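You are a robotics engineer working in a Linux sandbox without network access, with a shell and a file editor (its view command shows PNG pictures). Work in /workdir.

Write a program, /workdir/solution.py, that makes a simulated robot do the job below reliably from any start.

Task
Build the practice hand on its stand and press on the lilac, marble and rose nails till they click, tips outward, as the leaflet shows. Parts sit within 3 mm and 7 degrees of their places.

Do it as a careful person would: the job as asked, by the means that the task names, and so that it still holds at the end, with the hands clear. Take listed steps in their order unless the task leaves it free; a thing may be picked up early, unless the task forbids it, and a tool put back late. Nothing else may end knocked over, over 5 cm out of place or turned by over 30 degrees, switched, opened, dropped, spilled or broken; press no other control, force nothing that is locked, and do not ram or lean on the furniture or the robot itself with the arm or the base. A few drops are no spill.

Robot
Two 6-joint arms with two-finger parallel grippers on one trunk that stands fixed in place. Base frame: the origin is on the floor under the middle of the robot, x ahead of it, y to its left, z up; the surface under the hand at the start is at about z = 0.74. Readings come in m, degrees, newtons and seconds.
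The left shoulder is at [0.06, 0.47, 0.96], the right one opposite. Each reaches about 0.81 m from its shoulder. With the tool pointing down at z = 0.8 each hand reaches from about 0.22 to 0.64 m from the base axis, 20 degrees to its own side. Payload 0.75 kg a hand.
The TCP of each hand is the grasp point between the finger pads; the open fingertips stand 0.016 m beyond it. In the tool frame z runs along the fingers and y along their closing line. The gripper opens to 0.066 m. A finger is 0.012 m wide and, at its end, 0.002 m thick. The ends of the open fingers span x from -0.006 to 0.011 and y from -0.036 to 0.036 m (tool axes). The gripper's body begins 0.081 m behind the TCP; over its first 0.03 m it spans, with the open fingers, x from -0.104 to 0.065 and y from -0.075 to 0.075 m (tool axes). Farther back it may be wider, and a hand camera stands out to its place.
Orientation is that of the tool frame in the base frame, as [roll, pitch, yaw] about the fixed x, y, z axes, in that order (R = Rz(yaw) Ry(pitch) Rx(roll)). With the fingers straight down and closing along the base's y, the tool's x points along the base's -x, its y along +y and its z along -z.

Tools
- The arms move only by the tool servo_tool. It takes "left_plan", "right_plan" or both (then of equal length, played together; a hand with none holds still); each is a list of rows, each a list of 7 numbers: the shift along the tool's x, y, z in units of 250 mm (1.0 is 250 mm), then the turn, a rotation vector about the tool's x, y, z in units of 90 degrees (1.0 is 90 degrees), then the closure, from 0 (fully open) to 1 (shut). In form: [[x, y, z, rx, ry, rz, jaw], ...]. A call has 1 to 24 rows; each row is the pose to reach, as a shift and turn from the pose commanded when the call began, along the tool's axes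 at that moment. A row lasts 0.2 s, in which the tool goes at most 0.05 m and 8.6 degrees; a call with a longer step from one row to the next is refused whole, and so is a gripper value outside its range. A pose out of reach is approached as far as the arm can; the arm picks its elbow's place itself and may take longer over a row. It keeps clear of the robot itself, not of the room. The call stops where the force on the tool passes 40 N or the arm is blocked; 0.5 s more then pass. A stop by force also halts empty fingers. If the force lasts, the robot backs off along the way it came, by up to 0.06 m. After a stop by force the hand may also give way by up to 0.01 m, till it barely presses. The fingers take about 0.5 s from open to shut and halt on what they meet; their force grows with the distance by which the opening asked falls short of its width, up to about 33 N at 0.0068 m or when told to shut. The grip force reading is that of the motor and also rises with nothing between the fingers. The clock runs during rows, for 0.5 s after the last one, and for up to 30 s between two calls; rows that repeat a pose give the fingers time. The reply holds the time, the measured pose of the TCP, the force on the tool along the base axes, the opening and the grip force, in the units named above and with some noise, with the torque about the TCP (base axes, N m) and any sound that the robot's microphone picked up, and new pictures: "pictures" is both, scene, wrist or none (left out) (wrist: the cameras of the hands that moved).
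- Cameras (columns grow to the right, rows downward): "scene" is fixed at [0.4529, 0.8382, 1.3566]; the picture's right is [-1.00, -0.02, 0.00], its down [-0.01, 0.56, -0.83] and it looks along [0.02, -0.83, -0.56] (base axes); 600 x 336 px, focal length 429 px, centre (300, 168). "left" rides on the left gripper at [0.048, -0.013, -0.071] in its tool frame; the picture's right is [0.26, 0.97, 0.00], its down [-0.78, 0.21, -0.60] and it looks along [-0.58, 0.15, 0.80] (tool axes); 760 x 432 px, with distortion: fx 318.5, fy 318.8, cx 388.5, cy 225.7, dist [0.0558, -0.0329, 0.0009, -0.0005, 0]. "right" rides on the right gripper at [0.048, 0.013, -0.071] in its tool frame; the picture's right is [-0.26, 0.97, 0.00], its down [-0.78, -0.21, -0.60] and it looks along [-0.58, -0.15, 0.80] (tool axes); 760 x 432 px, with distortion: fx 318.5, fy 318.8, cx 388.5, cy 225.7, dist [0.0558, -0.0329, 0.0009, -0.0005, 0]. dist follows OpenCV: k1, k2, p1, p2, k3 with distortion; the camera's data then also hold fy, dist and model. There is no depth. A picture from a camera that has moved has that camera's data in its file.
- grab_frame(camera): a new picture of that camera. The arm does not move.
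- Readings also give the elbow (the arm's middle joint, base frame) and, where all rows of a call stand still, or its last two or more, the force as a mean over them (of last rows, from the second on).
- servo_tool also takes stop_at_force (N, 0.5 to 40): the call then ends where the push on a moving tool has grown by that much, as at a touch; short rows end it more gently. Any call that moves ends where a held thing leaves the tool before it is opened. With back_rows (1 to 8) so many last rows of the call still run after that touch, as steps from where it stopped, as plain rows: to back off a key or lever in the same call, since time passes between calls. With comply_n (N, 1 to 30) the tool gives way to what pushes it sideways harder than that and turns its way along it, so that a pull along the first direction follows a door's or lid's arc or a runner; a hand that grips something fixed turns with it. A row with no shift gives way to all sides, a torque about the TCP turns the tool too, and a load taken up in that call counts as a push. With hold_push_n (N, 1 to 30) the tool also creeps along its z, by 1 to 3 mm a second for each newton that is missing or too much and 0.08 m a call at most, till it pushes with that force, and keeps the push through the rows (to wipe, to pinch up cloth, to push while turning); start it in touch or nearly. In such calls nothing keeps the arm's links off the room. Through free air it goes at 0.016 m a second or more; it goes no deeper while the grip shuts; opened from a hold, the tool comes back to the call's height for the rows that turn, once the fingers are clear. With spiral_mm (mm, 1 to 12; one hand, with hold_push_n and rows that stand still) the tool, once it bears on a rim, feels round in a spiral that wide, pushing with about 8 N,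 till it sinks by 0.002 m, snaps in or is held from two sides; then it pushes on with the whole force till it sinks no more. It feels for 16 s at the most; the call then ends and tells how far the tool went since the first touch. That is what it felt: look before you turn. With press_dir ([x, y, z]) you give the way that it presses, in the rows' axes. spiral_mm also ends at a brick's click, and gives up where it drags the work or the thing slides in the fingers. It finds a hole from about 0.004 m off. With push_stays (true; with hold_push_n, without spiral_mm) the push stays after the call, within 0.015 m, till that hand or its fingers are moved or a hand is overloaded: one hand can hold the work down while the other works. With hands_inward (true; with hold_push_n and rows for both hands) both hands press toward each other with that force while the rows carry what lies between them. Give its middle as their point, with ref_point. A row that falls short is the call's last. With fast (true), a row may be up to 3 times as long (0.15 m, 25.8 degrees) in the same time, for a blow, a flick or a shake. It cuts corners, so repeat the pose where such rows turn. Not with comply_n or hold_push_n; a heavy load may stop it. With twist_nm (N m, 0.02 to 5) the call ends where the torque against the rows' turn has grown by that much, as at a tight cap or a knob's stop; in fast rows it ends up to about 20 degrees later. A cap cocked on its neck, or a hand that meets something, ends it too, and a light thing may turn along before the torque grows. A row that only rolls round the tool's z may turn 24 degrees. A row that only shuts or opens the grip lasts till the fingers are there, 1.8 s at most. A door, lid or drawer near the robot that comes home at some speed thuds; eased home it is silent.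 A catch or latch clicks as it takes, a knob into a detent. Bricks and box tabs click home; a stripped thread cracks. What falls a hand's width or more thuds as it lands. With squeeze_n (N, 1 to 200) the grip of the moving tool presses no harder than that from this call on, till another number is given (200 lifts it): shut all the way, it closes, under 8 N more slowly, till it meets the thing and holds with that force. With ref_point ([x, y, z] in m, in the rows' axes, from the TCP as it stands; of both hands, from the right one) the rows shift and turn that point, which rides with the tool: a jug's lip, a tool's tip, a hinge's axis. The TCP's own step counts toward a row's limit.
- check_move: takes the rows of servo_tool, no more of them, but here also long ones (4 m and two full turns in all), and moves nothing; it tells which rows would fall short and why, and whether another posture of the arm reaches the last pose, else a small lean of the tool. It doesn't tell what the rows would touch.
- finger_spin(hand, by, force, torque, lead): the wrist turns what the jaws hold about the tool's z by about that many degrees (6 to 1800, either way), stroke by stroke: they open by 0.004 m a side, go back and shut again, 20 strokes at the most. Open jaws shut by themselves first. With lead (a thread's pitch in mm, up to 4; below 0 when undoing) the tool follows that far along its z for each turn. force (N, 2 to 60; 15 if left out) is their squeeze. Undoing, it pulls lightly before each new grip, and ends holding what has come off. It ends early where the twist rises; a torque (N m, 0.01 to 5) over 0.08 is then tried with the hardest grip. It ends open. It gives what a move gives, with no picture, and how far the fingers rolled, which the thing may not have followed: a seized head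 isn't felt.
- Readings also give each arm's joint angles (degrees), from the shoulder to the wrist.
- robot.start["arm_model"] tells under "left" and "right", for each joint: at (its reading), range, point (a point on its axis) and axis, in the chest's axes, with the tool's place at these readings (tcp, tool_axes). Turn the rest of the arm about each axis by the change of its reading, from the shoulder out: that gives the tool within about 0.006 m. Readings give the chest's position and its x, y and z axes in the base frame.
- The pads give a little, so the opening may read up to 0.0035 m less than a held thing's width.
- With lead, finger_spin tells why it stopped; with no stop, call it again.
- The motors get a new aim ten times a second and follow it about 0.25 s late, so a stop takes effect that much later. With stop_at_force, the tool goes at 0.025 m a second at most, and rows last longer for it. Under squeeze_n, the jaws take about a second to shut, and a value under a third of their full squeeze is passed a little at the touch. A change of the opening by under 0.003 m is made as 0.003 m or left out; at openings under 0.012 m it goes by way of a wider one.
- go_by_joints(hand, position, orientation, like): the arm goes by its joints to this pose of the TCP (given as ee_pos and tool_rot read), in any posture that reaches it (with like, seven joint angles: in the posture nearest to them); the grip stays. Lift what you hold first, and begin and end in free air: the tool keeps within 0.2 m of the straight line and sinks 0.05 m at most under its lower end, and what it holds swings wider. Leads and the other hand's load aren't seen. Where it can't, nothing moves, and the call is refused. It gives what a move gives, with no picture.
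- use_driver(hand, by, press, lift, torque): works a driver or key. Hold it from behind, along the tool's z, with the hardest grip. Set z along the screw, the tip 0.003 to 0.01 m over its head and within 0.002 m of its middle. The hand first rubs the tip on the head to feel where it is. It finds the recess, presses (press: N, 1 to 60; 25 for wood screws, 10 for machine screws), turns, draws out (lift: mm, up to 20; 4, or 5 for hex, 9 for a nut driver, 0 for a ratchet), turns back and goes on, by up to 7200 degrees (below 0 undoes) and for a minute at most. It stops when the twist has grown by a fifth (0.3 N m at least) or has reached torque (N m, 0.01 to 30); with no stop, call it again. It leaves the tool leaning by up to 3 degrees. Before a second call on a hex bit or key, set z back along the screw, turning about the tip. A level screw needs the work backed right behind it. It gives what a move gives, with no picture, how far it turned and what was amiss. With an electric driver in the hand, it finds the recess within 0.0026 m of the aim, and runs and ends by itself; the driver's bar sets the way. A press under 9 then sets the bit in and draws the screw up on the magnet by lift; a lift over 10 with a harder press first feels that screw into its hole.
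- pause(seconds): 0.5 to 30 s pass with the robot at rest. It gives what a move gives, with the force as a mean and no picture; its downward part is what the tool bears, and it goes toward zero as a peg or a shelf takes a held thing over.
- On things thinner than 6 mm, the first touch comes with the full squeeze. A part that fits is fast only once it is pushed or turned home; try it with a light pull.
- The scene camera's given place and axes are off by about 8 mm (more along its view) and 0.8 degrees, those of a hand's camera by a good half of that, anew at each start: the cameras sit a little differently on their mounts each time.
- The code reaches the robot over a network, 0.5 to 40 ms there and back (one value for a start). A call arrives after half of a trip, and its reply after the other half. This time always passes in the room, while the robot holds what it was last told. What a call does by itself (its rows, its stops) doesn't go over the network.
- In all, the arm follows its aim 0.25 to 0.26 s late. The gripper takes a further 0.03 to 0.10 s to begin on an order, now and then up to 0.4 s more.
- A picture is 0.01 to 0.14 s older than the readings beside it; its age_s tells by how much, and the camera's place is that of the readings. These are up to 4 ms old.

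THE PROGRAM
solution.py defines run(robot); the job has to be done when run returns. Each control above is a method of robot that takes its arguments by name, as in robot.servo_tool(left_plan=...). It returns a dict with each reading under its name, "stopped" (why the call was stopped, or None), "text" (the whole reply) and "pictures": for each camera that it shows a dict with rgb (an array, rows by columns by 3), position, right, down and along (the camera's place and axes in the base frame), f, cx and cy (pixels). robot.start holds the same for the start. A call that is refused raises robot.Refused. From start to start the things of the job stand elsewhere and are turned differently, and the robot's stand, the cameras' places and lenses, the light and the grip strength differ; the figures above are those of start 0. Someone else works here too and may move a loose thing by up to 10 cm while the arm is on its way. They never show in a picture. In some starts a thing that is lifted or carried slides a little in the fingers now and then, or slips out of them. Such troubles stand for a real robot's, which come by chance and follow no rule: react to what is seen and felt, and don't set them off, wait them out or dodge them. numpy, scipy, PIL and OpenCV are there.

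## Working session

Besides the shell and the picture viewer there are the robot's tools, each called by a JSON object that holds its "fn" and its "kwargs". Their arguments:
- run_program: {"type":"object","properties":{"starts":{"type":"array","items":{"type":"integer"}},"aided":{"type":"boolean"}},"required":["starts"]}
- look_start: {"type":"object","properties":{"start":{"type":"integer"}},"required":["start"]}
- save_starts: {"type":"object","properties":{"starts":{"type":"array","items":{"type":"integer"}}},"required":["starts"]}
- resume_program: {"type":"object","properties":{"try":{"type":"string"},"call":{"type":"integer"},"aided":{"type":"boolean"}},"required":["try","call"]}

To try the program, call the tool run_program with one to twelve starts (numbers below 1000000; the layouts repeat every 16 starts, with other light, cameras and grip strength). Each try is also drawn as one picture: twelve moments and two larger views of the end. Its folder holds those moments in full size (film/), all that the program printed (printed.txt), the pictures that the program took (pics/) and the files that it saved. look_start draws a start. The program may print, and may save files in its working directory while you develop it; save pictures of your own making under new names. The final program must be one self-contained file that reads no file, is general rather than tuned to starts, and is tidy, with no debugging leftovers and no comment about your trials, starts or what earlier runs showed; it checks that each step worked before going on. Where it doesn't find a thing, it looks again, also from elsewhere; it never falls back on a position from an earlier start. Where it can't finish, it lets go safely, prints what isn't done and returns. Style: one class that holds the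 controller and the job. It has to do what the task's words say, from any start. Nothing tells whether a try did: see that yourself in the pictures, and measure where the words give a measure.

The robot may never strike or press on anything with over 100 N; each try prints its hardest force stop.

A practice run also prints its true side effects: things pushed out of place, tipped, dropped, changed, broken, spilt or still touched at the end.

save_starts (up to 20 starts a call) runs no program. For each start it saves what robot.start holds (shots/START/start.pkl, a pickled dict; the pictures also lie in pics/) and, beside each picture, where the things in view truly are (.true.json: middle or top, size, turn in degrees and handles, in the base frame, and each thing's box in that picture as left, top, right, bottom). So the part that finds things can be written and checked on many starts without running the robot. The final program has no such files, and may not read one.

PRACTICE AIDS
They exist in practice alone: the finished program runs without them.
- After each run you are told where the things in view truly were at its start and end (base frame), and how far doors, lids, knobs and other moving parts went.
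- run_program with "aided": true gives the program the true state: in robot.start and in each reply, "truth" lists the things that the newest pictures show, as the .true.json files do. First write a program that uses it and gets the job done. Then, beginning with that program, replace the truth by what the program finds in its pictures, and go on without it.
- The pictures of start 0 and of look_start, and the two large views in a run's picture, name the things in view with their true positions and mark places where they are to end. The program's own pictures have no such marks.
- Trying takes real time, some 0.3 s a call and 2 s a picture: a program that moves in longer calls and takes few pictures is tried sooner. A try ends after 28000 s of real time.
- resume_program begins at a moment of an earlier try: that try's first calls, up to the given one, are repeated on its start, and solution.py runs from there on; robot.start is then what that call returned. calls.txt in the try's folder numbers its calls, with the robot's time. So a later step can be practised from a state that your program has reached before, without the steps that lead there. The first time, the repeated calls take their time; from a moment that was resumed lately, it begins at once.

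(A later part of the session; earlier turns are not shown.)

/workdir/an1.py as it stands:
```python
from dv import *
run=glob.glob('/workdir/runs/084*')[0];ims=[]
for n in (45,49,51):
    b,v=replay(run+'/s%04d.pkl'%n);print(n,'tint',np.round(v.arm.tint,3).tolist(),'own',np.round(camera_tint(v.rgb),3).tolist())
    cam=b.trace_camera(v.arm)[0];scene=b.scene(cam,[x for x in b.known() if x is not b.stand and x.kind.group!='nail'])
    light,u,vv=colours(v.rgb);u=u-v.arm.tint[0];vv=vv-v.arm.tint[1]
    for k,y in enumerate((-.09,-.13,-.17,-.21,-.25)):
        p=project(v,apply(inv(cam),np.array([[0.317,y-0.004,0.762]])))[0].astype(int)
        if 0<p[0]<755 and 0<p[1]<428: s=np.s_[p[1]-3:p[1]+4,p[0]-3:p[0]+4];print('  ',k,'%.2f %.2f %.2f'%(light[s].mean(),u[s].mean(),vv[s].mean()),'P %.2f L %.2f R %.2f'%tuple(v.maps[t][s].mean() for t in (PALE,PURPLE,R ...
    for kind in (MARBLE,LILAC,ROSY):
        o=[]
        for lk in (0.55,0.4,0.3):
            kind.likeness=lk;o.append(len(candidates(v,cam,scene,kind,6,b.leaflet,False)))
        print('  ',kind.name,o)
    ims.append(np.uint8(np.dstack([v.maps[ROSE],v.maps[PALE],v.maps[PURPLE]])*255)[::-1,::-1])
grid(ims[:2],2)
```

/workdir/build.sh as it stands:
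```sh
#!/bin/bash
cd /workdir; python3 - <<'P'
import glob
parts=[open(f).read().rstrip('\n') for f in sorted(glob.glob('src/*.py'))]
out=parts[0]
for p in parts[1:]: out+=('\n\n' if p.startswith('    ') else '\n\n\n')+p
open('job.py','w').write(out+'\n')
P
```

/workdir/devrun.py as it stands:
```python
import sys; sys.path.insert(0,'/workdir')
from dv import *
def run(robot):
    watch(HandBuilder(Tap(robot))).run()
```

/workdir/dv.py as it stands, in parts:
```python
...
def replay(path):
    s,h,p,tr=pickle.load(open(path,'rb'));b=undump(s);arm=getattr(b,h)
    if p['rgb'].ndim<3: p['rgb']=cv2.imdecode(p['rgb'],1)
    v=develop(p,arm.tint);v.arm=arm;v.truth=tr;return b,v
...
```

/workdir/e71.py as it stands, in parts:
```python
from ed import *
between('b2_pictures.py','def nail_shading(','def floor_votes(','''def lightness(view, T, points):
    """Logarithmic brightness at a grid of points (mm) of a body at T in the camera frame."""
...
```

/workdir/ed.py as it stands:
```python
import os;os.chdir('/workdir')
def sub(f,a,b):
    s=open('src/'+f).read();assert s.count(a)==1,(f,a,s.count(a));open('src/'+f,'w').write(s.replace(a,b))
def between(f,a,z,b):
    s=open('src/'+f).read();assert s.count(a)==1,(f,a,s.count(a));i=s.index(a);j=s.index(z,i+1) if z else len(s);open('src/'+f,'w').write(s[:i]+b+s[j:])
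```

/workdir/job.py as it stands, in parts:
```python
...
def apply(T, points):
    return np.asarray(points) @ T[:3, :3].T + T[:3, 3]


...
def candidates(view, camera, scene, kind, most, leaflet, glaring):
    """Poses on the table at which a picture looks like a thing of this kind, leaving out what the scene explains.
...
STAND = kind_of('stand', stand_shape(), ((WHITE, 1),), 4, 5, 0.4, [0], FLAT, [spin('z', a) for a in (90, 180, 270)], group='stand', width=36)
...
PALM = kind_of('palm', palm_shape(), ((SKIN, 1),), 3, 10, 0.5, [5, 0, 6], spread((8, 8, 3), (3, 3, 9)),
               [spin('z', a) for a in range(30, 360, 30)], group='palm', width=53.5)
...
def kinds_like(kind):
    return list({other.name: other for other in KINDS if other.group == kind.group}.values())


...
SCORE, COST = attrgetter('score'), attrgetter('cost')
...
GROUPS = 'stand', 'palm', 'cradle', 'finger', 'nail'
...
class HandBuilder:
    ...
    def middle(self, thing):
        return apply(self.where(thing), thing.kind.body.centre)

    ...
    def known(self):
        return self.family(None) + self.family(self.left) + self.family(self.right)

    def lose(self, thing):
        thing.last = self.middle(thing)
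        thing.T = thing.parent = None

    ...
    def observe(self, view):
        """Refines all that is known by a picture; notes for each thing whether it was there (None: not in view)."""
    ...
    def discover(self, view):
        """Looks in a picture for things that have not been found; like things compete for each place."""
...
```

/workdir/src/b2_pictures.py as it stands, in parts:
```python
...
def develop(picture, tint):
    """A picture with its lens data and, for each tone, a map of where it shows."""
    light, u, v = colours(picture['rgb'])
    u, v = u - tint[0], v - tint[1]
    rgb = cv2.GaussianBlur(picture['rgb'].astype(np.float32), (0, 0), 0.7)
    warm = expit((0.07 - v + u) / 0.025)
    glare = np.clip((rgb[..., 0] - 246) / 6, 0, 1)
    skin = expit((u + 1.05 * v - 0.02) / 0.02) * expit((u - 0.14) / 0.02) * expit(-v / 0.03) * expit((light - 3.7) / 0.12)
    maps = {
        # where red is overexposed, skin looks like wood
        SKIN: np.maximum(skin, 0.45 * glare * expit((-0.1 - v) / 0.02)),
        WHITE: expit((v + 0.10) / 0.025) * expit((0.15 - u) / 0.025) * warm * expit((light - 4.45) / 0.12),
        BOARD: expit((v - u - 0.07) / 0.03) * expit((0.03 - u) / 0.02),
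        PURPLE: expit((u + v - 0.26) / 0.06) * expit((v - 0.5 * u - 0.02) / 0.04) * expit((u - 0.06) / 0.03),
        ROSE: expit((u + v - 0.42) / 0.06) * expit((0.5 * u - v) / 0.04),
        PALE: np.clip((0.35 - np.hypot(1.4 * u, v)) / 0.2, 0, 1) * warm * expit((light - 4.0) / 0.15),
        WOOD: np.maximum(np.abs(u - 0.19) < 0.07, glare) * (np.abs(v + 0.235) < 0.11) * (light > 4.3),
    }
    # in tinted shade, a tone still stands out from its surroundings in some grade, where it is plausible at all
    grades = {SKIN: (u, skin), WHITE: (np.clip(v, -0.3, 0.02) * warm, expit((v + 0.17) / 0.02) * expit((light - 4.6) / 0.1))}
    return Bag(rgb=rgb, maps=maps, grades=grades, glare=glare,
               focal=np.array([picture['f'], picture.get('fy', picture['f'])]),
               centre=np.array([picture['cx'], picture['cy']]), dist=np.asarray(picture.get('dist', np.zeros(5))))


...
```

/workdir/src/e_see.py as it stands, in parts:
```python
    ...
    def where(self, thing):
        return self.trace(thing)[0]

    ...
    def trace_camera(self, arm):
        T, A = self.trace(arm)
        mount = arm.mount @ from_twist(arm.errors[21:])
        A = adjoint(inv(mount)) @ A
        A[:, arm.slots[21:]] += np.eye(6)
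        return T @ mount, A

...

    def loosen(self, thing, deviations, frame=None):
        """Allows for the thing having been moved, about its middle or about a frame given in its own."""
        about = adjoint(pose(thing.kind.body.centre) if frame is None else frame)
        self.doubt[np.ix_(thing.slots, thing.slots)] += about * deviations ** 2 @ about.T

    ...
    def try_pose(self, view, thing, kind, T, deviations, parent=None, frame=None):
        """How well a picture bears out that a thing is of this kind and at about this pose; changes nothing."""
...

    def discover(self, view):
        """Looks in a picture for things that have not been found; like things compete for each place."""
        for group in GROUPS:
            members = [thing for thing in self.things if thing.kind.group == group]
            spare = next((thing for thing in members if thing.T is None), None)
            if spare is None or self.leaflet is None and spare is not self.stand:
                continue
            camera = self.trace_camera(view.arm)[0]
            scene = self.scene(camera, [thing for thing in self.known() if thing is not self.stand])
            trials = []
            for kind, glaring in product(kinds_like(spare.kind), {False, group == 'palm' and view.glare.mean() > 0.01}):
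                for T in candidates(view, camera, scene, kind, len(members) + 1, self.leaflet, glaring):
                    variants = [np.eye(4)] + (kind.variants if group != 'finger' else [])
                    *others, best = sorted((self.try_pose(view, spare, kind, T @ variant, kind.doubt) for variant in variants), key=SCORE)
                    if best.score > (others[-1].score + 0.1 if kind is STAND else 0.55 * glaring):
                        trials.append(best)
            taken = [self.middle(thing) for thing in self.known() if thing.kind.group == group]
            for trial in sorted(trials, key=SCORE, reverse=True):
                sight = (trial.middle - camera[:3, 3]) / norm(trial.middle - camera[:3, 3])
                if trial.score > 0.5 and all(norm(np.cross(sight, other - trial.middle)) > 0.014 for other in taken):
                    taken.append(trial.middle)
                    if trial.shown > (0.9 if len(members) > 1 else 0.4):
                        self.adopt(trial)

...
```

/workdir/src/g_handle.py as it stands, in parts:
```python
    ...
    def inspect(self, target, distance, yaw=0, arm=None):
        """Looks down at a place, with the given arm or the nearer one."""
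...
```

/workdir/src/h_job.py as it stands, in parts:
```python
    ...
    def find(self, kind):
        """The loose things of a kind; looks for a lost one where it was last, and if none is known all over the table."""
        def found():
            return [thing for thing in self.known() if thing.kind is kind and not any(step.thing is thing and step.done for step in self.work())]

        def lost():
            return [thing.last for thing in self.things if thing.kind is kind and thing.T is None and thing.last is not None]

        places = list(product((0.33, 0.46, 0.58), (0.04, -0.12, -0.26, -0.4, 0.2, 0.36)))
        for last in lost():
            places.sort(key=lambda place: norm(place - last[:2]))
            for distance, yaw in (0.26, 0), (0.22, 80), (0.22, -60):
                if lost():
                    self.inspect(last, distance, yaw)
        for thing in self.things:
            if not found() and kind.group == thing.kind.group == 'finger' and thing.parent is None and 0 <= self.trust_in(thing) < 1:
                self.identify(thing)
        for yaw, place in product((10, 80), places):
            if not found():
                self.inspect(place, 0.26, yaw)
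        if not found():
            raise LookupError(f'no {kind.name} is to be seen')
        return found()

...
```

View /workdir/v/a.png

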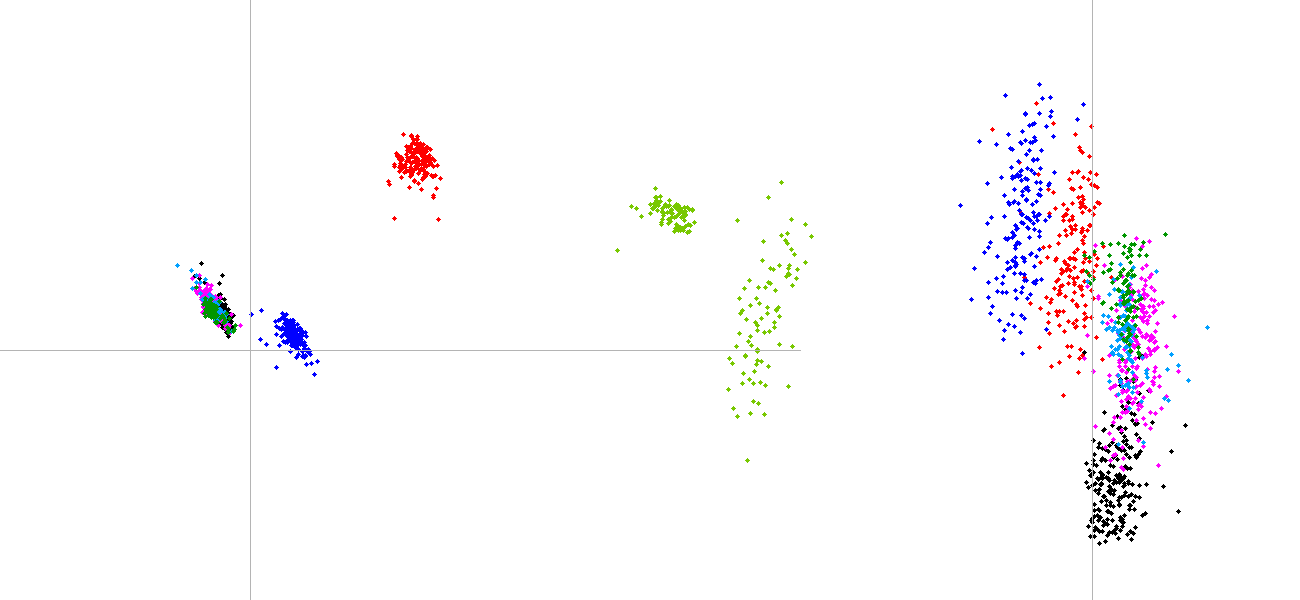

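```bash
cd /workdir && python3 - <<'P'
from ed import *
sub('b2_pictures.py','''    warm = expit((0.07 - v + u) / 0.025)
''','''    warm = expit((0.07 - v + u) / 0.025)
    warm_in_blue_light = np.maximum(warm, expit((u + 0.5 * v - 0.035) / 0.015))
''')
sub('b2_pictures.py','expit((0.5 * u - v) / 0.04),','expit((u - v - 0.2) / 0.04),')
sub('b2_pictures.py','0, 1) * warm * expit((light - 4.0) / 0.15)','0, 1) * warm_in_blue_light * expit((light - 4.0) / 0.15)')
P
./build.sh; python3 an1.py; cat > an3.py <<'P'
from dv import *
run=glob.glob('/workdir/runs/'+sys.argv[1]+'*')[0]
for f in sorted(glob.glob(run+'/s*.pkl'))[int(sys.argv[2]):]:
    b,v=replay(f);b.observe(v)
    for t in b.things:
        if t.kind.group=='nail' and t.T is not None: b.lose(t)
    b.discover(v);print(f[-8:-4],v.arm.name[0],' '.join('%s %.0f,%.0f %.2f;'%(t.kind.name[:4],*b.middle(t)[:2]*1e3,t.hit) for t in b.known() if t.kind.group=='nail'))
P
python3 an3.py 084 0
```

```text
45 tint [-0.020999999716877937, -0.06300000101327896] own [-0.02800000086426735, -0.04699999839067459]
   0 5.31 0.03 0.10 P 0.93 L 0.02 R 0.00
   1 5.26 0.24 0.36 P 0.00 L 0.99 R 0.00
   2 5.09 0.64 0.29 P 0.00 L 0.24 R 0.97
   3 5.36 0.04 0.09 P 0.94 L 0.02 R 0.00
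   4 5.34 0.25 0.34 P 0.00 L 0.99 R 0.00
   marble nail [3, 6, 6]
   lilac nail [4, 6, 6]
   rose nail [2, 2, 4]
49 tint [-0.020999999716877937, -0.06300000101327896] own [-0.02500000037252903, -0.04800000041723251]
   0 5.35 0.03 0.10 P 0.95 L 0.03 R 0.00
   1 5.36 0.24 0.36 P 0.00 L 0.99 R 0.00
   2 5.22 0.63 0.29 P 0.00 L 0.24 R 0.97
   3 5.43 0.04 0.08 P 0.93 L 0.02 R 0.00
   4 5.46 0.25 0.33 P 0.00 L 0.98 R 0.00
   marble nail [4, 6, 6]
   lilac nail [4, 6, 6]
   rose nail [1, 2, 4]
51 tint [-0.020999999716877937, -0.06300000101327896] own [-0.039000000804662704, -0.024000000208616257]
   0 5.35 0.03 0.10 P 0.95 L 0.03 R 0.00
   1 5.28 0.24 0.36 P 0.00 L 0.99 R 0.00
   2 4.96 0.73 0.23 P 0.00 L 0.02 R 1.00
   marble nail [3, 6, 6]
   lilac nail [2, 4, 6]
   rose nail [2, 3, 4]
0003 r 
0006 r 
0009 r 
0011 r 
0014 r marb 316,-216 0.84; marb 319,-94 0.83; lila 318,-135 0.83; rose 317,-175 0.84;
0017 l lila 318,-134 0.88;
0020 l 
0023 l 
0025 l 
0028 l 
0031 r 
0034 r 
0037 r 
0039 r 
0042 r marb 315,-216 0.84; marb 318,-95 0.82; lila 318,-135 0.83; rose 315,-176 0.82;
0045 r marb 319,-94 0.87; marb 316,-214 0.83; lila 316,-256 0.88; lila 318,-134 0.87; rose 317,-175 0.82;
0047 r marb 319,-93 0.85; marb 317,-214 0.82; lila 318,-133 0.84; rose 317,-174 0.79;
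0049 r marb 319,-93 0.84; marb 317,-214 0.82; lila 316,-255 0.84; lila 318,-134 0.84; rose 318,-174 0.81;
0051 r marb 319,-94 0.83; lila 318,-134 0.84; rose 318,-174 0.82;
0054 r marb 319,-93 0.86; marb 317,-214 0.74; lila 318,-134 0.87; rose 318,-175 0.84;
```

```bash
cd /workdir && grep -n "\.last" src/*.py | cut -c1-200; cat src/c_head.py
```

```text
src/e_see.py:60:        thing.last = self.middle(thing)
src/g_handle.py:65:            thing.last = None
src/g_handle.py:252:        self.inspect(thing.last, 0.19, 30, arm)
src/h_job.py:36:            return [thing.last for thing in self.things if thing.kind is kind and thing.T is None and thing.last is not None]
src/h_job.py:90:            strays = [thing for thing in things if step.kind.group in ('nail', 'cradle') and thing.last is not None]
src/h_job.py:229:                    step.thing, nail.last = nail, None
src/h_job.py:272:                nail.last = self.middle(nail)
# ---------------------------------------------------------------- the robot

JOINTS = [0, 1, 3, 4, 5, 6]
REACH = 0.590
STIFFNESS = np.array([3, 3.3, 6.6, 0.4, 1.0, 0.14]) / DEG
JITTER = np.array([0.06, 0.14, 0.2, 0.17, 0.2, 0.15]) * DEG
WOBBLE = spread(0.5, 0.2)
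ARM_SPREAD = np.r_[np.array([2, 1.5, 1.5, 3, 3, 3]) * DEG, spread(2, 0.5), 0.03, 0.03, 0.03, WOBBLE, spread(5, 0.5)]
MODEL_SPREAD = spread(0.1, 0.1)
TOUCH = 7
# the front and the top of the robot's own platform, which the hands keep clear of
PLATFORM = np.array([0.185, 0.85])
PRESS_DEPTH = 35
RELAY_COST = 8
# seconds after which no further try is begun
PATIENCE = 6000
SCORE, COST = attrgetter('score'), attrgetter('cost')
# x, y on the arm's own side, distance, heading and pitch of the first looks
SURVEY = ((0.46, 0.03, 0.28, -45, 5), (0.44, 0.21, 0.30, 0, -20), (0.54, 0.21, 0.28, -10, -10),
          (0.43, 0.29, 0.27, -75, -15), (0.45, 0.15, 0.26, 60, -10))
GROUPS = 'stand', 'palm', 'cradle', 'finger', 'nail'


class Setback(Exception):
    """A step did not work out and has to be begun again."""


class HandBuilder:
    def __init__(self, robot):
        self.robot = robot
        self.left, self.right = self.arms = self.make_arm('left', 1), self.make_arm('right', -1)
        self.things = [Bag(kind=kind, T=None, parent=None, last=None, seen=None, hit=0, trust=0, shown=0) for kind in KINDS]
        self.stand = self.things[0]
        end = 0
        for item, size in [(arm, len(ARM_SPREAD)) for arm in self.arms] + [(thing, 6) for thing in self.things]:
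            item.slots = np.arange(end, end + size)
            end += size
        self.doubt = np.diag(np.r_[ARM_SPREAD, ARM_SPREAD, np.zeros(6 * len(KINDS))] ** 2)
        self.steps = {'stand': Bag(name='stand', thing=self.stand, on=None, done=True, failures=0)}
        for name, kind, on, seat in STEPS:
            self.steps[name] = Bag(name=name, kind=kind, on=self.steps[on], seat=seat, fit=FITS[kind.group],
                                   thing=None, done=False, failures=0)
        self.table_edge = self.leaflet = None
        self.fixtures = []
        self.clicks = 0
        self.used = Counter()
        self.take_readings(robot.start)
```

```bash
cd /workdir && python3 - <<'P'
from ed import *
sub('e_see.py','thing.last = self.middle(thing)','thing.last = self.where(thing)')
sub('g_handle.py','self.inspect(thing.last, 0.19, 30, arm)','self.inspect(apply(thing.last, thing.kind.body.centre), 0.19, 30, arm)')
sub('h_job.py','nail.last = self.middle(nail)','nail.last = self.where(nail)')
between('h_job.py','        def lost():','        places = list(','')
sub('h_job.py','''        for last in lost():
            places.sort(key=lambda place: norm(place - last[:2]))
            for distance, yaw in (0.26, 0), (0.22, 80), (0.22, -60):
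                if lost():''','''        for last in [apply(T, kind.body.centre) for T in self.lost_at(kind)]:
            places.sort(key=lambda place: norm(place - last[:2]))
            for distance, yaw in (0.26, 0), (0.22, 80), (0.22, -60):
                if self.lost_at(kind):''')
sub('e_see.py','''    def loosen(self, thing''','''    def lost_at(self, kind):
        """The poses at which the lost things of a kind were last."""
        return [thing.last for thing in self.things if thing.kind is kind and thing.T is None and thing.last is not None]

    def loosen(self, thing''')
between('e_see.py','    def discover(self, view):','            taken = [','''    def guesses(self, view, kind, most):
        """Poses at which a picture might show a missing thing; the far-fetched ones come with a score that they must beat."""
        camera = self.trace_camera(view.arm)[0]
        scene = self.scene(camera, [thing for thing in self.known() if thing is not self.stand])
        found = [(T, 0.6) for T in self.lost_at(kind)]
        for glaring in {False, kind is PALM and view.glare.mean() > 0.01}:
            found += [(T, 0.55 * glaring) for T in candidates(view, camera, scene, kind, most, self.leaflet, glaring)]
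        return found

    def discover(self, view):
        """Looks in a picture for things that have not been found; like things compete for each place."""
        for group in GROUPS:
            members = [thing for thing in self.things if thing.kind.group == group]
            spare = next((thing for thing in members if thing.T is None), None)
            if spare is None or self.leaflet is None and spare is not self.stand:
                continue
            trials, eye = [], self.trace_camera(view.arm)[0][:3, 3]
            for kind in kinds_like(spare.kind):
                for T, least in self.guesses(view, kind, len(members) + 1):
                    variants = [np.eye(4)] + (kind.variants if group != 'finger' else [])
                    *others, best = sorted((self.try_pose(view, spare, kind, T @ variant, kind.doubt) for variant in variants), key=SCORE)
                    if best.score > (others[-1].score + 0.1 if kind is STAND else least):
                        trials.append(best)
''')
sub('e_see.py','sight = (trial.middle - camera[:3, 3]) / norm(trial.middle - camera[:3, 3])','sight = (trial.middle - eye) / norm(trial.middle - eye)')
P
./build.sh; python3 an3.py 084 13; sed -n 28,50p src/h_job.py; cp devrun.py solution.py; rm -rf src_v12; cp -r src src_v12
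```

```text
0039 r 
0042 r marb 315,-216 0.84; marb 318,-95 0.82; lila 317,-135 0.83; rose 315,-176 0.82;
0045 r marb 319,-94 0.87; marb 316,-214 0.83; lila 316,-256 0.88; lila 318,-134 0.87; rose 317,-175 0.82;
0047 r marb 319,-93 0.85; marb 317,-214 0.82; lila 318,-133 0.84; rose 317,-174 0.79;
0049 r marb 319,-93 0.84; marb 317,-214 0.83; lila 316,-255 0.84; lila 318,-134 0.84; rose 318,-174 0.81;
0051 r marb 319,-94 0.83; lila 318,-134 0.84; rose 318,-174 0.82;
0054 r marb 319,-93 0.86; marb 317,-214 0.74; lila 318,-134 0.87; rose 318,-174 0.84;
        self.map_table(views)

    def find(self, kind):
        """The loose things of a kind; looks for a lost one where it was last, and if none is known all over the table."""
        def found():
            return [thing for thing in self.known() if thing.kind is kind and not any(step.thing is thing and step.done for step in self.work())]

        places = list(product((0.33, 0.46, 0.58), (0.04, -0.12, -0.26, -0.4, 0.2, 0.36)))
        for last in [apply(T, kind.body.centre) for T in self.lost_at(kind)]:
            places.sort(key=lambda place: norm(place - last[:2]))
            for distance, yaw in (0.26, 0), (0.22, 80), (0.22, -60):
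                if self.lost_at(kind):
                    self.inspect(last, distance, yaw)
        for thing in self.things:
            if not found() and kind.group == thing.kind.group == 'finger' and thing.parent is None and 0 <= self.trust_in(thing) < 1:
                self.identify(thing)
        for yaw, place in product((10, 80), places):
            if not found():
                self.inspect(place, 0.26, yaw)
        if not found():
            raise LookupError(f'no {kind.name} is to be seen')
        return found()
```

{"fn": "run_program", "kwargs": {"starts": [119,132,133,134,135,136,137,138,139,140,141,146], "aided": true}}

```text
start 119: the program ran to its end; ended at 1606 s after 793 calls; force stops 0; side effects: none; picture: runs/088_start119/film.png
truly, at the start (base frame, m): hand stand middle [0.456, 0.076, 0.759], turned -84.0 degrees; purple cradle bar middle [0.347, 0.28, 0.756], turned -87.0 degrees; practice palm middle [0.491, 0.284, 0.758], turned -37.0 degrees; long practice finger middle [0.364, -0.12, 0.754], turned 173.0 degrees; practice thumb middle [0.499, -0.067, 0.754], turned 107.0 degrees; medium practice finger middle [0.437, -0.17, 0.754], turned -90.0 degrees; short practice finger middle [0.445, -0.21, 0.754], turned -90.0 degrees; medium practice finger middle [0.434, -0.31, 0.75], turned -162.0 degrees; marble nail middle [0.322, -0.09, 0.76], turned -90.0 degrees; lilac nail middle [0.322, -0.13, 0.76], turned -90.0 degrees; rose nail middle [0.322, -0.17, 0.76], turned -90.0 degrees; marble nail middle [0.322, -0.21, 0.76], turned -90.0 degrees; lilac nail middle [0.322, -0.25, 0.76], turned -90.0 degrees; finger board middle [0.395, -0.17, 0.749], turned -90.0 degrees; palm board middle [0.425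, 0.283, 0.743], turned -87.0 degrees; leaflet middle [0.748, 0.167, 0.873], turned -80.0 degrees
truly, at the end (base frame, m): hand stand middle [0.456, 0.076, 0.759], turned -84.0 degrees; purple cradle bar middle [0.389, 0.08, 0.76], turned -84.0 degrees; practice palm middle [0.482, 0.083, 0.776], turned -84.0 degrees; long practice finger middle [0.386, 0.065, 0.775], turned -78.0 degrees; practice thumb middle [0.458, 0.024, 0.775], turned -33.0 degrees; medium practice finger middle [0.388, 0.094, 0.775], turned -91.0 degrees; short practice finger middle [0.399, 0.12, 0.775], turned -105.0 degrees; medium practice finger middle [0.4, 0.039, 0.775], turned -63.0 degrees; marble nail middle [0.34, 0.056, 0.78], turned -80.0 degrees; lilac nail middle [0.362, 0.02, 0.78], turned -64.0 degrees; rose nail middle [0.44, -0.003, 0.78], turned -33.0 degrees; marble nail middle [0.347, 0.095, 0.78], turned -91.0 degrees; lilac nail middle [0.366, 0.128, 0.781], turned -102.0 degrees; palm board middle [0.425, 0.283, 0.743], turned -87.0 degrees; finger board middle [0.395, -0.17, 0.749], turned -90.0 degrees
The hand is built and all five nails have clicked.

start 132: the program ran to its end; ended at 1701 s after 858 calls; force stops 0; side effects: none; picture: runs/088_start132/film.png
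truly, at the start (base frame, m): hand stand middle [0.533, 0.052, 0.759], turned -87.0 degrees; purple cradle bar middle [0.383, 0.266, 0.754], turned 125.0 degrees; practice palm middle [0.591, 0.284, 0.758], turned 144.0 degrees; long practice finger middle [0.501, -0.07, 0.754], turned -90.0 degrees; practice thumb middle [0.546, -0.13, 0.755], turned -90.0 degrees; medium practice finger middle [0.627, -0.169, 0.749], turned 83.0 degrees; short practice finger middle [0.545, -0.21, 0.754], turned -90.0 degrees; medium practice finger middle [0.54, -0.302, 0.748], turned -118.0 degrees; marble nail middle [0.422, -0.09, 0.76], turned -90.0 degrees; lilac nail middle [0.422, -0.13, 0.76], turned -90.0 degrees; rose nail middle [0.422, -0.17, 0.76], turned -90.0 degrees; marble nail middle [0.422, -0.21, 0.76], turned -90.0 degrees; lilac nail middle [0.422, -0.25, 0.76], turned -90.0 degrees; finger board middle [0.495, -0.17, 0.749], turned -90.0 degrees
truly, at the end (base frame, m): hand stand middle [0.499, 0.101, 0.759], turned -87.0 degrees; purple cradle bar middle [0.433, 0.107, 0.76], turned -88.0 degrees; practice palm middle [0.526, 0.106, 0.776], turned -86.0 degrees; long practice finger middle [0.43, 0.092, 0.775], turned -81.0 degrees; practice thumb middle [0.499, 0.048, 0.775], turned -36.0 degrees; medium practice finger middle [0.433, 0.122, 0.775], turned -96.0 degrees; short practice finger middle [0.445, 0.147, 0.775], turned -110.0 degrees; medium practice finger middle [0.443, 0.066, 0.775], turned -67.0 degrees; marble nail middle [0.383, 0.085, 0.78], turned -83.0 degrees; lilac nail middle [0.405, 0.049, 0.78], turned -63.0 degrees; rose nail middle [0.479, 0.022, 0.78], turned -35.0 degrees; marble nail middle [0.391, 0.126, 0.78], turned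 -96.0 degrees; lilac nail middle [0.413, 0.159, 0.781], turned -110.0 degrees; palm board middle [0.511, 0.281, 0.743], turned -87.0 degrees; finger board middle [0.495, -0.17, 0.749], turned -90.0 degrees
The hand is built and all five nails have clicked.

start 133: the program ran to its end; ended at 1652 s after 831 calls; force stops 0; side effects: none; picture: runs/088_start133/film.png
truly, at the start (base frame, m): hand stand middle [0.472, 0.053, 0.759], turned -84.0 degrees; purple cradle bar middle [0.317, 0.277, 0.756], turned -96.0 degrees; practice palm middle [0.453, 0.287, 0.758], turned 58.0 degrees; long practice finger middle [0.398, -0.089, 0.754], turned -88.0 degrees; practice thumb middle [0.532, -0.146, 0.749], turned 133.0 degrees; medium practice finger middle [0.437, -0.17, 0.754], turned -90.0 degrees; short practice finger middle [0.445, -0.21, 0.754], turned -90.0 degrees; medium practice finger middle [0.396, -0.266, 0.754], turned -113.0 degrees; marble nail middle [0.322, -0.09, 0.76], turned -90.0 degrees; lilac nail middle [0.322, -0.13, 0.76], turned -90.0 degrees; rose nail middle [0.322, -0.17, 0.76], turned -90.0 degrees; marble nail middle [0.322, -0.21, 0.76], turned -90.0 degrees; lilac nail middle [0.322, -0.25, 0.76], turned -90.0 degrees; finger board middle [0.395, -0.17, 0.749], turned -90.0 degrees; palm board middle [0.394, 0.268, 0.743], turned -96.0 degrees
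truly, at the end (base frame, m): hand stand middle [0.473, 0.055, 0.759], turned -85.0 degrees; purple cradle bar middle [0.407, 0.059, 0.76], turned -85.0 degrees; practice palm middle [0.5, 0.062, 0.776], turned -84.0 degrees; long practice finger middle [0.404, 0.042, 0.775], turned -77.0 degrees; practice thumb middle [0.475, 0.002, 0.775], turned -33.0 degrees; medium practice finger middle [0.406, 0.073, 0.775], turned -93.0 degrees; short practice finger middle [0.418, 0.098, 0.775], turned -105.0 degrees; medium practice finger middle [0.418, 0.018, 0.775], turned -65.0 degrees; marble nail middle [0.359, 0.032, 0.78], turned -80.0 degrees; lilac nail middle [0.38, 0.0, 0.78], turned -65.0 degrees; rose nail middle [0.457, -0.025, 0.78], turned -34.0 degrees; marble nail middle [0.364, 0.075, 0.78], turned -96.0 degrees; lilac nail middle [0.385, 0.106, 0.781], turned -107.0 degrees; palm board middle [0.394, 0.268, 0.743], turned -96.0 degrees; finger board middle [0.395, -0.17, 0.749], turned -90.0 degrees
little finger: the short finger is not where it was
ring nail: the right hand does not get to its place
The hand is built and all five nails have clicked.

start 134: the program ran to its end; ended at 1462 s after 765 calls; force stops 0; side effects: none; picture: runs/088_start134/film.png
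truly, at the start (base frame, m): hand stand middle [0.487, 0.004, 0.759], turned -88.0 degrees; purple cradle bar middle [0.325, 0.189, 0.755], turned 63.0 degrees; practice palm middle [0.485, 0.228, 0.758], turned 16.0 degrees; long practice finger middle [0.482, -0.14, 0.754], turned -90.0 degrees; practice thumb middle [0.496, -0.18, 0.755], turned -90.0 degrees; medium practice finger middle [0.487, -0.22, 0.754], turned -90.0 degrees; short practice finger middle [0.495, -0.26, 0.754], turned -90.0 degrees; medium practice finger middle [0.457, -0.32, 0.754], turned -88.0 degrees; marble nail middle [0.372, -0.14, 0.76], turned -90.0 degrees; lilac nail middle [0.372, -0.18, 0.76], turned -90.0 degrees; rose nail middle [0.372, -0.22, 0.76], turned -90.0 degrees; marble nail middle [0.372, -0.26, 0.76], turned -90.0 degrees; lilac nail middle [0.372, -0.3, 0.76], turned -90.0 degrees; finger board middle [0.445, -0.22, 0.749], turned -90.0 degrees; palm board middle [0.449, 0.218, 0.743], turned -90.0 degrees
truly, at the end (base frame, m): hand stand middle [0.459, 0.028, 0.759], turned -87.0 degrees; purple cradle bar middle [0.393, 0.034, 0.76], turned -87.0 degrees; practice palm middle [0.486, 0.034, 0.776], turned -87.0 degrees; long practice finger middle [0.389, 0.02, 0.775], turned -81.0 degrees; practice thumb middle [0.459, -0.024, 0.775], turned -35.0 degrees; medium practice finger middle [0.402, -0.006, 0.775], turned -67.0 degrees; short practice finger middle [0.404, 0.074, 0.775], turned -107.0 degrees; medium practice finger middle [0.392, 0.049, 0.775], turned -93.0 degrees; marble nail middle [0.343, 0.013, 0.78], turned -80.0 degrees; lilac nail middle [0.363, -0.022, 0.78], turned -67.0 degrees; rose nail middle [0.44, -0.051, 0.78], turned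 -36.0 degrees; marble nail middle [0.35, 0.051, 0.78], turned -95.0 degrees; lilac nail middle [0.372, 0.084, 0.781], turned -105.0 degrees; palm board middle [0.449, 0.218, 0.743], turned -90.0 degrees; finger board middle [0.445, -0.22, 0.749], turned -90.0 degrees
index finger: the medium finger is not where it was
The hand is built and all five nails have clicked.

start 135: the program ran to its end; ended at 1678 s after 844 calls; force stops 0; side effects: none; picture: runs/088_start135/film.png
truly, at the start (base frame, m): hand stand middle [0.456, 0.076, 0.759], turned -84.0 degrees; purple cradle bar middle [0.347, 0.28, 0.756], turned -87.0 degrees; practice palm middle [0.491, 0.284, 0.758], turned -37.0 degrees; long practice finger middle [0.364, -0.12, 0.754], turned 173.0 degrees; practice thumb middle [0.499, -0.067, 0.754], turned 107.0 degrees; medium practice finger middle [0.437, -0.17, 0.754], turned -90.0 degrees; short practice finger middle [0.445, -0.21, 0.754], turned -90.0 degrees; medium practice finger middle [0.434, -0.31, 0.75], turned -162.0 degrees; marble nail middle [0.322, -0.09, 0.76], turned -90.0 degrees; lilac nail middle [0.322, -0.13, 0.76], turned -90.0 degrees; rose nail middle [0.322, -0.17, 0.76], turned -90.0 degrees; marble nail middle [0.322, -0.21, 0.76], turned -90.0 degrees; lilac nail middle [0.322, -0.25, 0.76], turned -90.0 degrees; finger board middle [0.395, -0.17, 0.749], turned -90.0 degrees; palm board middle [0.425, 0.283, 0.743], turned -87.0 degrees
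truly, at the end (base frame, m): hand stand middle [0.456, 0.076, 0.759], turned -85.0 degrees; purple cradle bar middle [0.39, 0.08, 0.76], turned -85.0 degrees; practice palm middle [0.483, 0.083, 0.776], turned -85.0 degrees; long practice finger middle [0.386, 0.065, 0.775], turned -78.0 degrees; practice thumb middle [0.458, 0.023, 0.775], turned -33.0 degrees; medium practice finger middle [0.39, 0.094, 0.775], turned -92.0 degrees; short practice finger middle [0.401, 0.12, 0.775], turned -106.0 degrees; medium practice finger middle [0.4, 0.039, 0.775], turned -64.0 degrees; marble nail middle [0.34, 0.056, 0.78], turned -78.0 degrees; lilac nail middle [0.363, 0.02, 0.78], turned -65.0 degrees; rose nail middle [0.439, -0.004, 0.78], turned -35.0 degrees; marble nail middle [0.348, 0.095, 0.78], turned -89.0 degrees; lilac nail middle [0.369, 0.129, 0.781], turned -107.0 degrees; palm board middle [0.425, 0.283, 0.743], turned -87.0 degrees; finger board middle [0.395, -0.17, 0.749], turned -90.0 degrees
The hand is built and all five nails have clicked.

start 136: the program ran to its end; ended at 1511 s after 774 calls; force stops 0; side effects: none; picture: runs/088_start136/film.png
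truly, at the start (base frame, m): hand stand middle [0.479, 0.049, 0.759], turned -87.0 degrees; purple cradle bar middle [0.317, 0.262, 0.756], turned 88.0 degrees; practice palm middle [0.465, 0.234, 0.758], turned 90.0 degrees; long practice finger middle [0.535, -0.164, 0.748], turned -146.0 degrees; practice thumb middle [0.446, -0.13, 0.755], turned -90.0 degrees; medium practice finger middle [0.437, -0.17, 0.754], turned -90.0 degrees; short practice finger middle [0.445, -0.21, 0.754], turned -90.0 degrees; medium practice finger middle [0.412, -0.292, 0.752], turned 49.0 degrees; marble nail middle [0.322, -0.09, 0.76], turned -90.0 degrees; lilac nail middle [0.322, -0.13, 0.76], turned -90.0 degrees; rose nail middle [0.322, -0.17, 0.76], turned -90.0 degrees; marble nail middle [0.322, -0.21, 0.76], turned -90.0 degrees; lilac nail middle [0.322, -0.25, 0.76], turned -90.0 degrees; finger board middle [0.395, -0.17, 0.749], turned -90.0 degrees; palm board middle [0.427, 0.248, 0.743], turned -89.0 degrees
truly, at the end (base frame, m): hand stand middle [0.48, 0.05, 0.759], turned -87.0 degrees; purple cradle bar middle [0.414, 0.056, 0.76], turned -87.0 degrees; practice palm middle [0.508, 0.056, 0.776], turned -86.0 degrees; long practice finger middle [0.411, 0.04, 0.775], turned -79.0 degrees; practice thumb middle [0.481, -0.002, 0.775], turned -34.0 degrees; medium practice finger middle [0.414, 0.069, 0.775], turned -92.0 degrees; short practice finger middle [0.426, 0.096, 0.775], turned -107.0 degrees; medium practice finger middle [0.422, 0.014, 0.775], turned -66.0 degrees; marble nail middle [0.365, 0.031, 0.78], turned -79.0 degrees; lilac nail middle [0.384, -0.003, 0.78], turned -68.0 degrees; rose nail middle [0.463, -0.029, 0.78], turned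 -34.0 degrees; marble nail middle [0.372, 0.071, 0.78], turned -93.0 degrees; lilac nail middle [0.393, 0.106, 0.781], turned -107.0 degrees; palm board middle [0.427, 0.248, 0.743], turned -89.0 degrees; finger board middle [0.395, -0.17, 0.749], turned -90.0 degrees
The hand is built and all five nails have clicked.

start 137: the program ran to its end; ended at 1814 s after 899 calls; force stops 0; side effects: none; picture: runs/088_start137/film.png
truly, at the start (base frame, m): hand stand middle [0.499, 0.011, 0.759], turned -82.0 degrees; purple cradle bar middle [0.334, 0.222, 0.756], turned -131.0 degrees; practice palm middle [0.502, 0.222, 0.758], turned 3.0 degrees; long practice finger middle [0.482, -0.14, 0.754], turned -90.0 degrees; practice thumb middle [0.496, -0.18, 0.755], turned -90.0 degrees; medium practice finger middle [0.58, -0.246, 0.748], turned 31.0 degrees; short practice finger middle [0.495, -0.26, 0.754], turned -90.0 degrees; medium practice finger middle [0.487, -0.3, 0.754], turned -90.0 degrees; marble nail middle [0.372, -0.14, 0.76], turned -90.0 degrees; lilac nail middle [0.372, -0.18, 0.76], turned -90.0 degrees; rose nail middle [0.372, -0.22, 0.76], turned -90.0 degrees; marble nail middle [0.372, -0.26, 0.76], turned -90.0 degrees; lilac nail middle [0.372, -0.3, 0.76], turned -90.0 degrees; finger board middle [0.445, -0.22, 0.749], turned -90.0 degrees; palm board middle [0.425, 0.225, 0.743], turned -97.0 degrees
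truly, at the end (base frame, m): hand stand middle [0.459, 0.036, 0.759], turned -81.0 degrees; purple cradle bar middle [0.392, 0.035, 0.76], turned -81.0 degrees; practice palm middle [0.485, 0.044, 0.776], turned -81.0 degrees; long practice finger middle [0.39, 0.019, 0.775], turned -73.0 degrees; practice thumb middle [0.464, -0.017, 0.775], turned -29.0 degrees; medium practice finger middle [0.389, 0.049, 0.775], turned -89.0 degrees; short practice finger middle [0.399, 0.075, 0.775], turned -100.0 degrees; medium practice finger middle [0.407, -0.005, 0.775], turned -59.0 degrees; marble nail middle [0.345, 0.005, 0.78], turned -74.0 degrees; lilac nail middle [0.371, -0.027, 0.78], turned -60.0 degrees; rose nail middle [0.448, -0.045, 0.78], turned -30.0 degrees; marble nail middle [0.347, 0.048, 0.78], turned -90.0 degrees; lilac nail middle [0.366, 0.08, 0.781], turned -99.0 degrees; palm board middle [0.423, 0.228, 0.743], turned -96.0 degrees; finger board middle [0.445, -0.22, 0.749], turned -90.0 degrees
index nail: the lilac nail is not in the jaws as it was
index nail: the lilac nail is not in the jaws as it was
The hand is built and all five nails have clicked.

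start 138: the program ran to its end; ended at 2112 s after 941 calls; force stops 0; side effects: none; picture: runs/088_start138/film.png
truly, at the start (base frame, m): hand stand middle [0.443, 0.072, 0.759], turned -90.0 degrees; purple cradle bar middle [0.283, 0.195, 0.754], turned 81.0 degrees; practice palm middle [0.467, 0.245, 0.758], turned 2.0 degrees; long practice finger middle [0.409, -0.076, 0.754], turned -110.0 degrees; practice thumb middle [0.446, -0.13, 0.755], turned -90.0 degrees; medium practice finger middle [0.44, -0.172, 0.754], turned 93.0 degrees; short practice finger middle [0.445, -0.21, 0.754], turned -90.0 degrees; medium practice finger middle [0.437, -0.25, 0.754], turned -90.0 degrees; marble nail middle [0.322, -0.09, 0.76], turned -90.0 degrees; lilac nail middle [0.322, -0.13, 0.76], turned -90.0 degrees; rose nail middle [0.322, -0.17, 0.76], turned -90.0 degrees; marble nail middle [0.322, -0.21, 0.76], turned -90.0 degrees; lilac nail middle [0.322, -0.25, 0.76], turned -90.0 degrees; finger board middle [0.395, -0.17, 0.749], turned -90.0 degrees; palm board middle [0.41, 0.275, 0.743], turned -90.0 degrees; leaflet middle [0.741, 0.113, 0.873], turned -98.0 degrees
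truly, at the end (base frame, m): hand stand middle [0.443, 0.072, 0.759], turned -90.0 degrees; practice palm middle [0.47, 0.076, 0.776], turned -90.0 degrees; long practice finger middle [0.372, 0.066, 0.775], turned -81.0 degrees; practice thumb middle [0.441, 0.02, 0.775], turned -38.0 degrees; medium practice finger middle [0.382, 0.039, 0.775], turned -68.0 degrees; medium practice finger middle [0.378, 0.095, 0.775], turned -96.0 degrees; lilac nail middle [0.343, 0.023, 0.78], turned -68.0 degrees; rose nail middle [0.321, -0.17, 0.76], turned -90.0 degrees; palm board middle [0.41, 0.275, 0.743], turned -90.0 degrees; finger board middle [0.395, -0.17, 0.749], turned -90.0 degrees
cradle bar: the cradle bar did not go in
little nail: the little nail does not sit in its place
little nail: the lilac nail cannot be gripped as it lies
little nail: the lilac nail cannot be gripped as it lies
little nail: the lilac nail cannot be gripped as it lies
no lilac nail is to be seen
Not done: little nail, thumb nail

start 139: the program ran to its end; ended at 1593 s after 812 calls; force stops 0; side effects: none; picture: runs/088_start139/film.png
truly, at the start (base frame, m): hand stand middle [0.519, 0.012, 0.759], turned -95.0 degrees; purple cradle bar middle [0.327, 0.221, 0.756], turned 72.0 degrees; practice palm middle [0.487, 0.257, 0.758], turned 125.0 degrees; long practice finger middle [0.583, -0.231, 0.748], turned -30.0 degrees; practice thumb middle [0.473, -0.125, 0.755], turned -72.0 degrees; medium practice finger middle [0.487, -0.22, 0.754], turned -90.0 degrees; short practice finger middle [0.495, -0.26, 0.754], turned -90.0 degrees; medium practice finger middle [0.461, -0.34, 0.751], turned -125.0 degrees; marble nail middle [0.372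, -0.14, 0.76], turned -90.0 degrees; lilac nail middle [0.372, -0.18, 0.76], turned -90.0 degrees; rose nail middle [0.372, -0.22, 0.76], turned -90.0 degrees; marble nail middle [0.372, -0.26, 0.76], turned -90.0 degrees; lilac nail middle [0.372, -0.3, 0.76], turned -90.0 degrees; finger board middle [0.445, -0.22, 0.749], turned -90.0 degrees; palm board middle [0.413, 0.238, 0.743], turned -81.0 degrees; leaflet middle [0.768, 0.011, 0.873], turned -97.0 degrees
truly, at the end (base frame, m): hand stand middle [0.464, 0.039, 0.759], turned -95.0 degrees; purple cradle bar middle [0.399, 0.055, 0.76], turned -95.0 degrees; practice palm middle [0.492, 0.041, 0.776], turned -96.0 degrees; long practice finger middle [0.393, 0.042, 0.775], turned -89.0 degrees; practice thumb middle [0.456, -0.013, 0.775], turned -43.0 degrees; medium practice finger middle [0.401, 0.013, 0.775], turned -74.0 degrees; short practice finger middle [0.418, 0.093, 0.775], turned -116.0 degrees; medium practice finger middle [0.401, 0.07, 0.775], turned -103.0 degrees; marble nail middle [0.346, 0.041, 0.78], turned -89.0 degrees; lilac nail middle [0.361, 0.002, 0.78], turned -75.0 degrees; rose nail middle [0.433, -0.037, 0.78], turned -43.0 degrees; marble nail middle [0.36, 0.08, 0.78], turned -101.0 degrees; lilac nail middle [0.388, 0.107, 0.781], turned -116.0 degrees; palm board middle [0.413, 0.238, 0.743], turned -81.0 degrees; finger board middle [0.445, -0.22, 0.749], turned -90.0 degrees
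The hand is built and all five nails have clicked.

start 140: the program crashed; ended at 2935 s after 1400 calls; force stops 2, the hardest at 41 N; side effects: none; picture: runs/088_start140/film.png
truly, at the start (base frame, m): hand stand middle [0.522, 0.018, 0.759], turned 86.0 degrees; purple cradle bar middle [0.352, 0.161, 0.756], turned 8.0 degrees; practice palm middle [0.508, 0.237, 0.758], turned -86.0 degrees; long practice finger middle [0.411, -0.179, 0.754], turned -1.0 degrees; practice thumb middle [0.541, -0.145, 0.755], turned -123.0 degrees; medium practice finger middle [0.487, -0.22, 0.754], turned -90.0 degrees; short practice finger middle [0.495, -0.26, 0.754], turned -90.0 degrees; medium practice finger middle [0.442, -0.357, 0.748], turned 71.0 degrees; marble nail middle [0.372, -0.14, 0.76], turned -90.0 degrees; lilac nail middle [0.372, -0.18, 0.76], turned -90.0 degrees; rose nail middle [0.372, -0.22, 0.76], turned -90.0 degrees; marble nail middle [0.372, -0.26, 0.76], turned -90.0 degrees; lilac nail middle [0.372, -0.3, 0.76], turned -90.0 degrees; finger board middle [0.445, -0.22, 0.749], turned -90.0 degrees; palm board middle [0.441, 0.219, 0.743], turned -87.0 degrees
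truly, at the end (base frame, m): hand stand middle [0.446, 0.104, 0.759], turned 85.0 degrees; purple cradle bar middle [0.511, 0.087, 0.76], turned 85.0 degrees; practice palm middle [0.419, 0.102, 0.776], turned 85.0 degrees; long practice finger middle [0.516, 0.103, 0.775], turned 92.0 degrees; practice thumb middle [0.454, 0.157, 0.775], turned 138.0 degrees; medium practice finger middle [0.507, 0.13, 0.775], turned 105.0 degrees; short practice finger middle [0.492, 0.051, 0.775], turned 64.0 degrees; medium practice finger middle [0.509, 0.074, 0.775], turned 77.0 degrees; marble nail middle [0.563, 0.105, 0.78], turned 91.0 degrees; lilac nail middle [0.548, 0.14, 0.78], turned 102.0 degrees; rose nail middle [0.476, 0.181, 0.78], turned 138.0 degrees; marble nail middle [0.55, 0.065, 0.78], turned 75.0 degrees; lilac nail middle [0.523, 0.037, 0.781], turned 56.0 degrees; palm board middle [0.44, 0.275, 0.743], turned -95.0 degrees; finger board middle [0.445, -0.22, 0.749], turned -90.0 degrees
cradle bar: the cradle bar is not where it was
middle nail: the jaws did not close on the marble nail as they should
ring nail: the left hand was stopped
index nail: the lilac nail is not where it was
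little nail: the jaws did not close on the lilac nail as they should
little nail: the right hand was stopped
call limit

start 141: the program ran to its end; ended at 1728 s after 869 calls; force stops 0; side effects: none; picture: runs/088_start141/film.png
truly, at the start (base frame, m): hand stand middle [0.488, 0.0, 0.759], turned -94.0 degrees; purple cradle bar middle [0.349, 0.245, 0.756], turned -165.0 degrees; practice palm middle [0.516, 0.219, 0.758], turned 4.0 degrees; long practice finger middle [0.482, -0.14, 0.754], turned -90.0 degrees; practice thumb middle [0.496, -0.18, 0.755], turned -90.0 degrees; medium practice finger middle [0.444, -0.234, 0.754], turned -118.0 degrees; short practice finger middle [0.581, -0.29, 0.748], turned 37.0 degrees; medium practice finger middle [0.467, -0.316, 0.754], turned -96.0 degrees; marble nail middle [0.372, -0.14, 0.76], turned -90.0 degrees; lilac nail middle [0.372, -0.18, 0.76], turned -90.0 degrees; rose nail middle [0.372, -0.22, 0.76], turned -90.0 degrees; marble nail middle [0.372, -0.26, 0.76], turned -90.0 degrees; lilac nail middle [0.372, -0.3, 0.76], turned -90.0 degrees; finger board middle [0.445, -0.22, 0.749], turned -90.0 degrees; palm board middle [0.465, 0.251, 0.743], turned -88.0 degrees
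truly, at the end (base frame, m): hand stand middle [0.458, 0.038, 0.759], turned -94.0 degrees; purple cradle bar middle [0.393, 0.053, 0.76], turned -94.0 degrees; practice palm middle [0.485, 0.04, 0.776], turned -94.0 degrees; long practice finger middle [0.387, 0.04, 0.775], turned -88.0 degrees; practice thumb middle [0.45, -0.013, 0.775], turned -45.0 degrees; medium practice finger middle [0.398, 0.011, 0.775], turned -74.0 degrees; short practice finger middle [0.411, 0.09, 0.775], turned -115.0 degrees; medium practice finger middle [0.395, 0.067, 0.775], turned -102.0 degrees; marble nail middle [0.34, 0.038, 0.78], turned -89.0 degrees; lilac nail middle [0.357, -0.001, 0.78], turned -74.0 degrees; rose nail middle [0.427, -0.037, 0.78], turned -41.0 degrees; marble nail middle [0.354, 0.076, 0.78], turned -100.0 degrees; lilac nail middle [0.381, 0.105, 0.781], turned -115.0 degrees; palm board middle [0.465, 0.251, 0.743], turned -88.0 degrees; finger board middle [0.445, -0.22, 0.749], turned -90.0 degrees
ring nail: the marble nail slipped out
little nail: the little nail does not sit in its place
The hand is built and all five nails have clicked.

start 146: the program ran to its end; ended at 1680 s after 834 calls; force stops 0; side effects: none; picture: runs/088_start146/film.png
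truly, at the start (base frame, m): hand stand middle [0.55, 0.071, 0.759], turned -92.0 degrees; purple cradle bar middle [0.384, 0.28, 0.753], turned -105.0 degrees; practice palm middle [0.539, 0.275, 0.758], turned 76.0 degrees; long practice finger middle [0.517, -0.045, 0.748], turned 148.0 degrees; practice thumb middle [0.546, -0.13, 0.755], turned -90.0 degrees; medium practice finger middle [0.537, -0.17, 0.754], turned -90.0 degrees; short practice finger middle [0.652, -0.221, 0.748], turned 4.0 degrees; medium practice finger middle [0.524, -0.209, 0.754], turned -77.0 degrees; marble nail middle [0.422, -0.09, 0.76], turned -90.0 degrees; lilac nail middle [0.422, -0.13, 0.76], turned -90.0 degrees; rose nail middle [0.422, -0.17, 0.76], turned -90.0 degrees; marble nail middle [0.422, -0.21, 0.76], turned -90.0 degrees; lilac nail middle [0.422, -0.25, 0.76], turned -90.0 degrees; finger board middle [0.495, -0.17, 0.749], turned -90.0 degrees; palm board middle [0.52, 0.303, 0.743], turned -108.0 degrees
truly, at the end (base frame, m): hand stand middle [0.508, 0.095, 0.759], turned -93.0 degrees; purple cradle bar middle [0.443, 0.109, 0.76], turned -93.0 degrees; practice palm middle [0.536, 0.098, 0.776], turned -93.0 degrees; long practice finger middle [0.437, 0.094, 0.775], turned -86.0 degrees; practice thumb middle [0.502, 0.043, 0.775], turned -43.0 degrees; medium practice finger middle [0.448, 0.067, 0.775], turned -73.0 degrees; short practice finger middle [0.46, 0.146, 0.775], turned -113.0 degrees; medium practice finger middle [0.445, 0.123, 0.775], turned -100.0 degrees; marble nail middle [0.391, 0.091, 0.78], turned -89.0 degrees; lilac nail middle [0.408, 0.055, 0.78], turned -73.0 degrees; rose nail middle [0.479, 0.019, 0.78], turned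 -42.0 degrees; marble nail middle [0.404, 0.13, 0.78], turned -99.0 degrees; lilac nail middle [0.428, 0.16, 0.781], turned -110.0 degrees; palm board middle [0.52, 0.303, 0.743], turned -108.0 degrees; finger board middle [0.495, -0.17, 0.749], turned -90.0 degrees
middle finger: the long finger is not where it was
The hand is built and all five nails have clicked.
```

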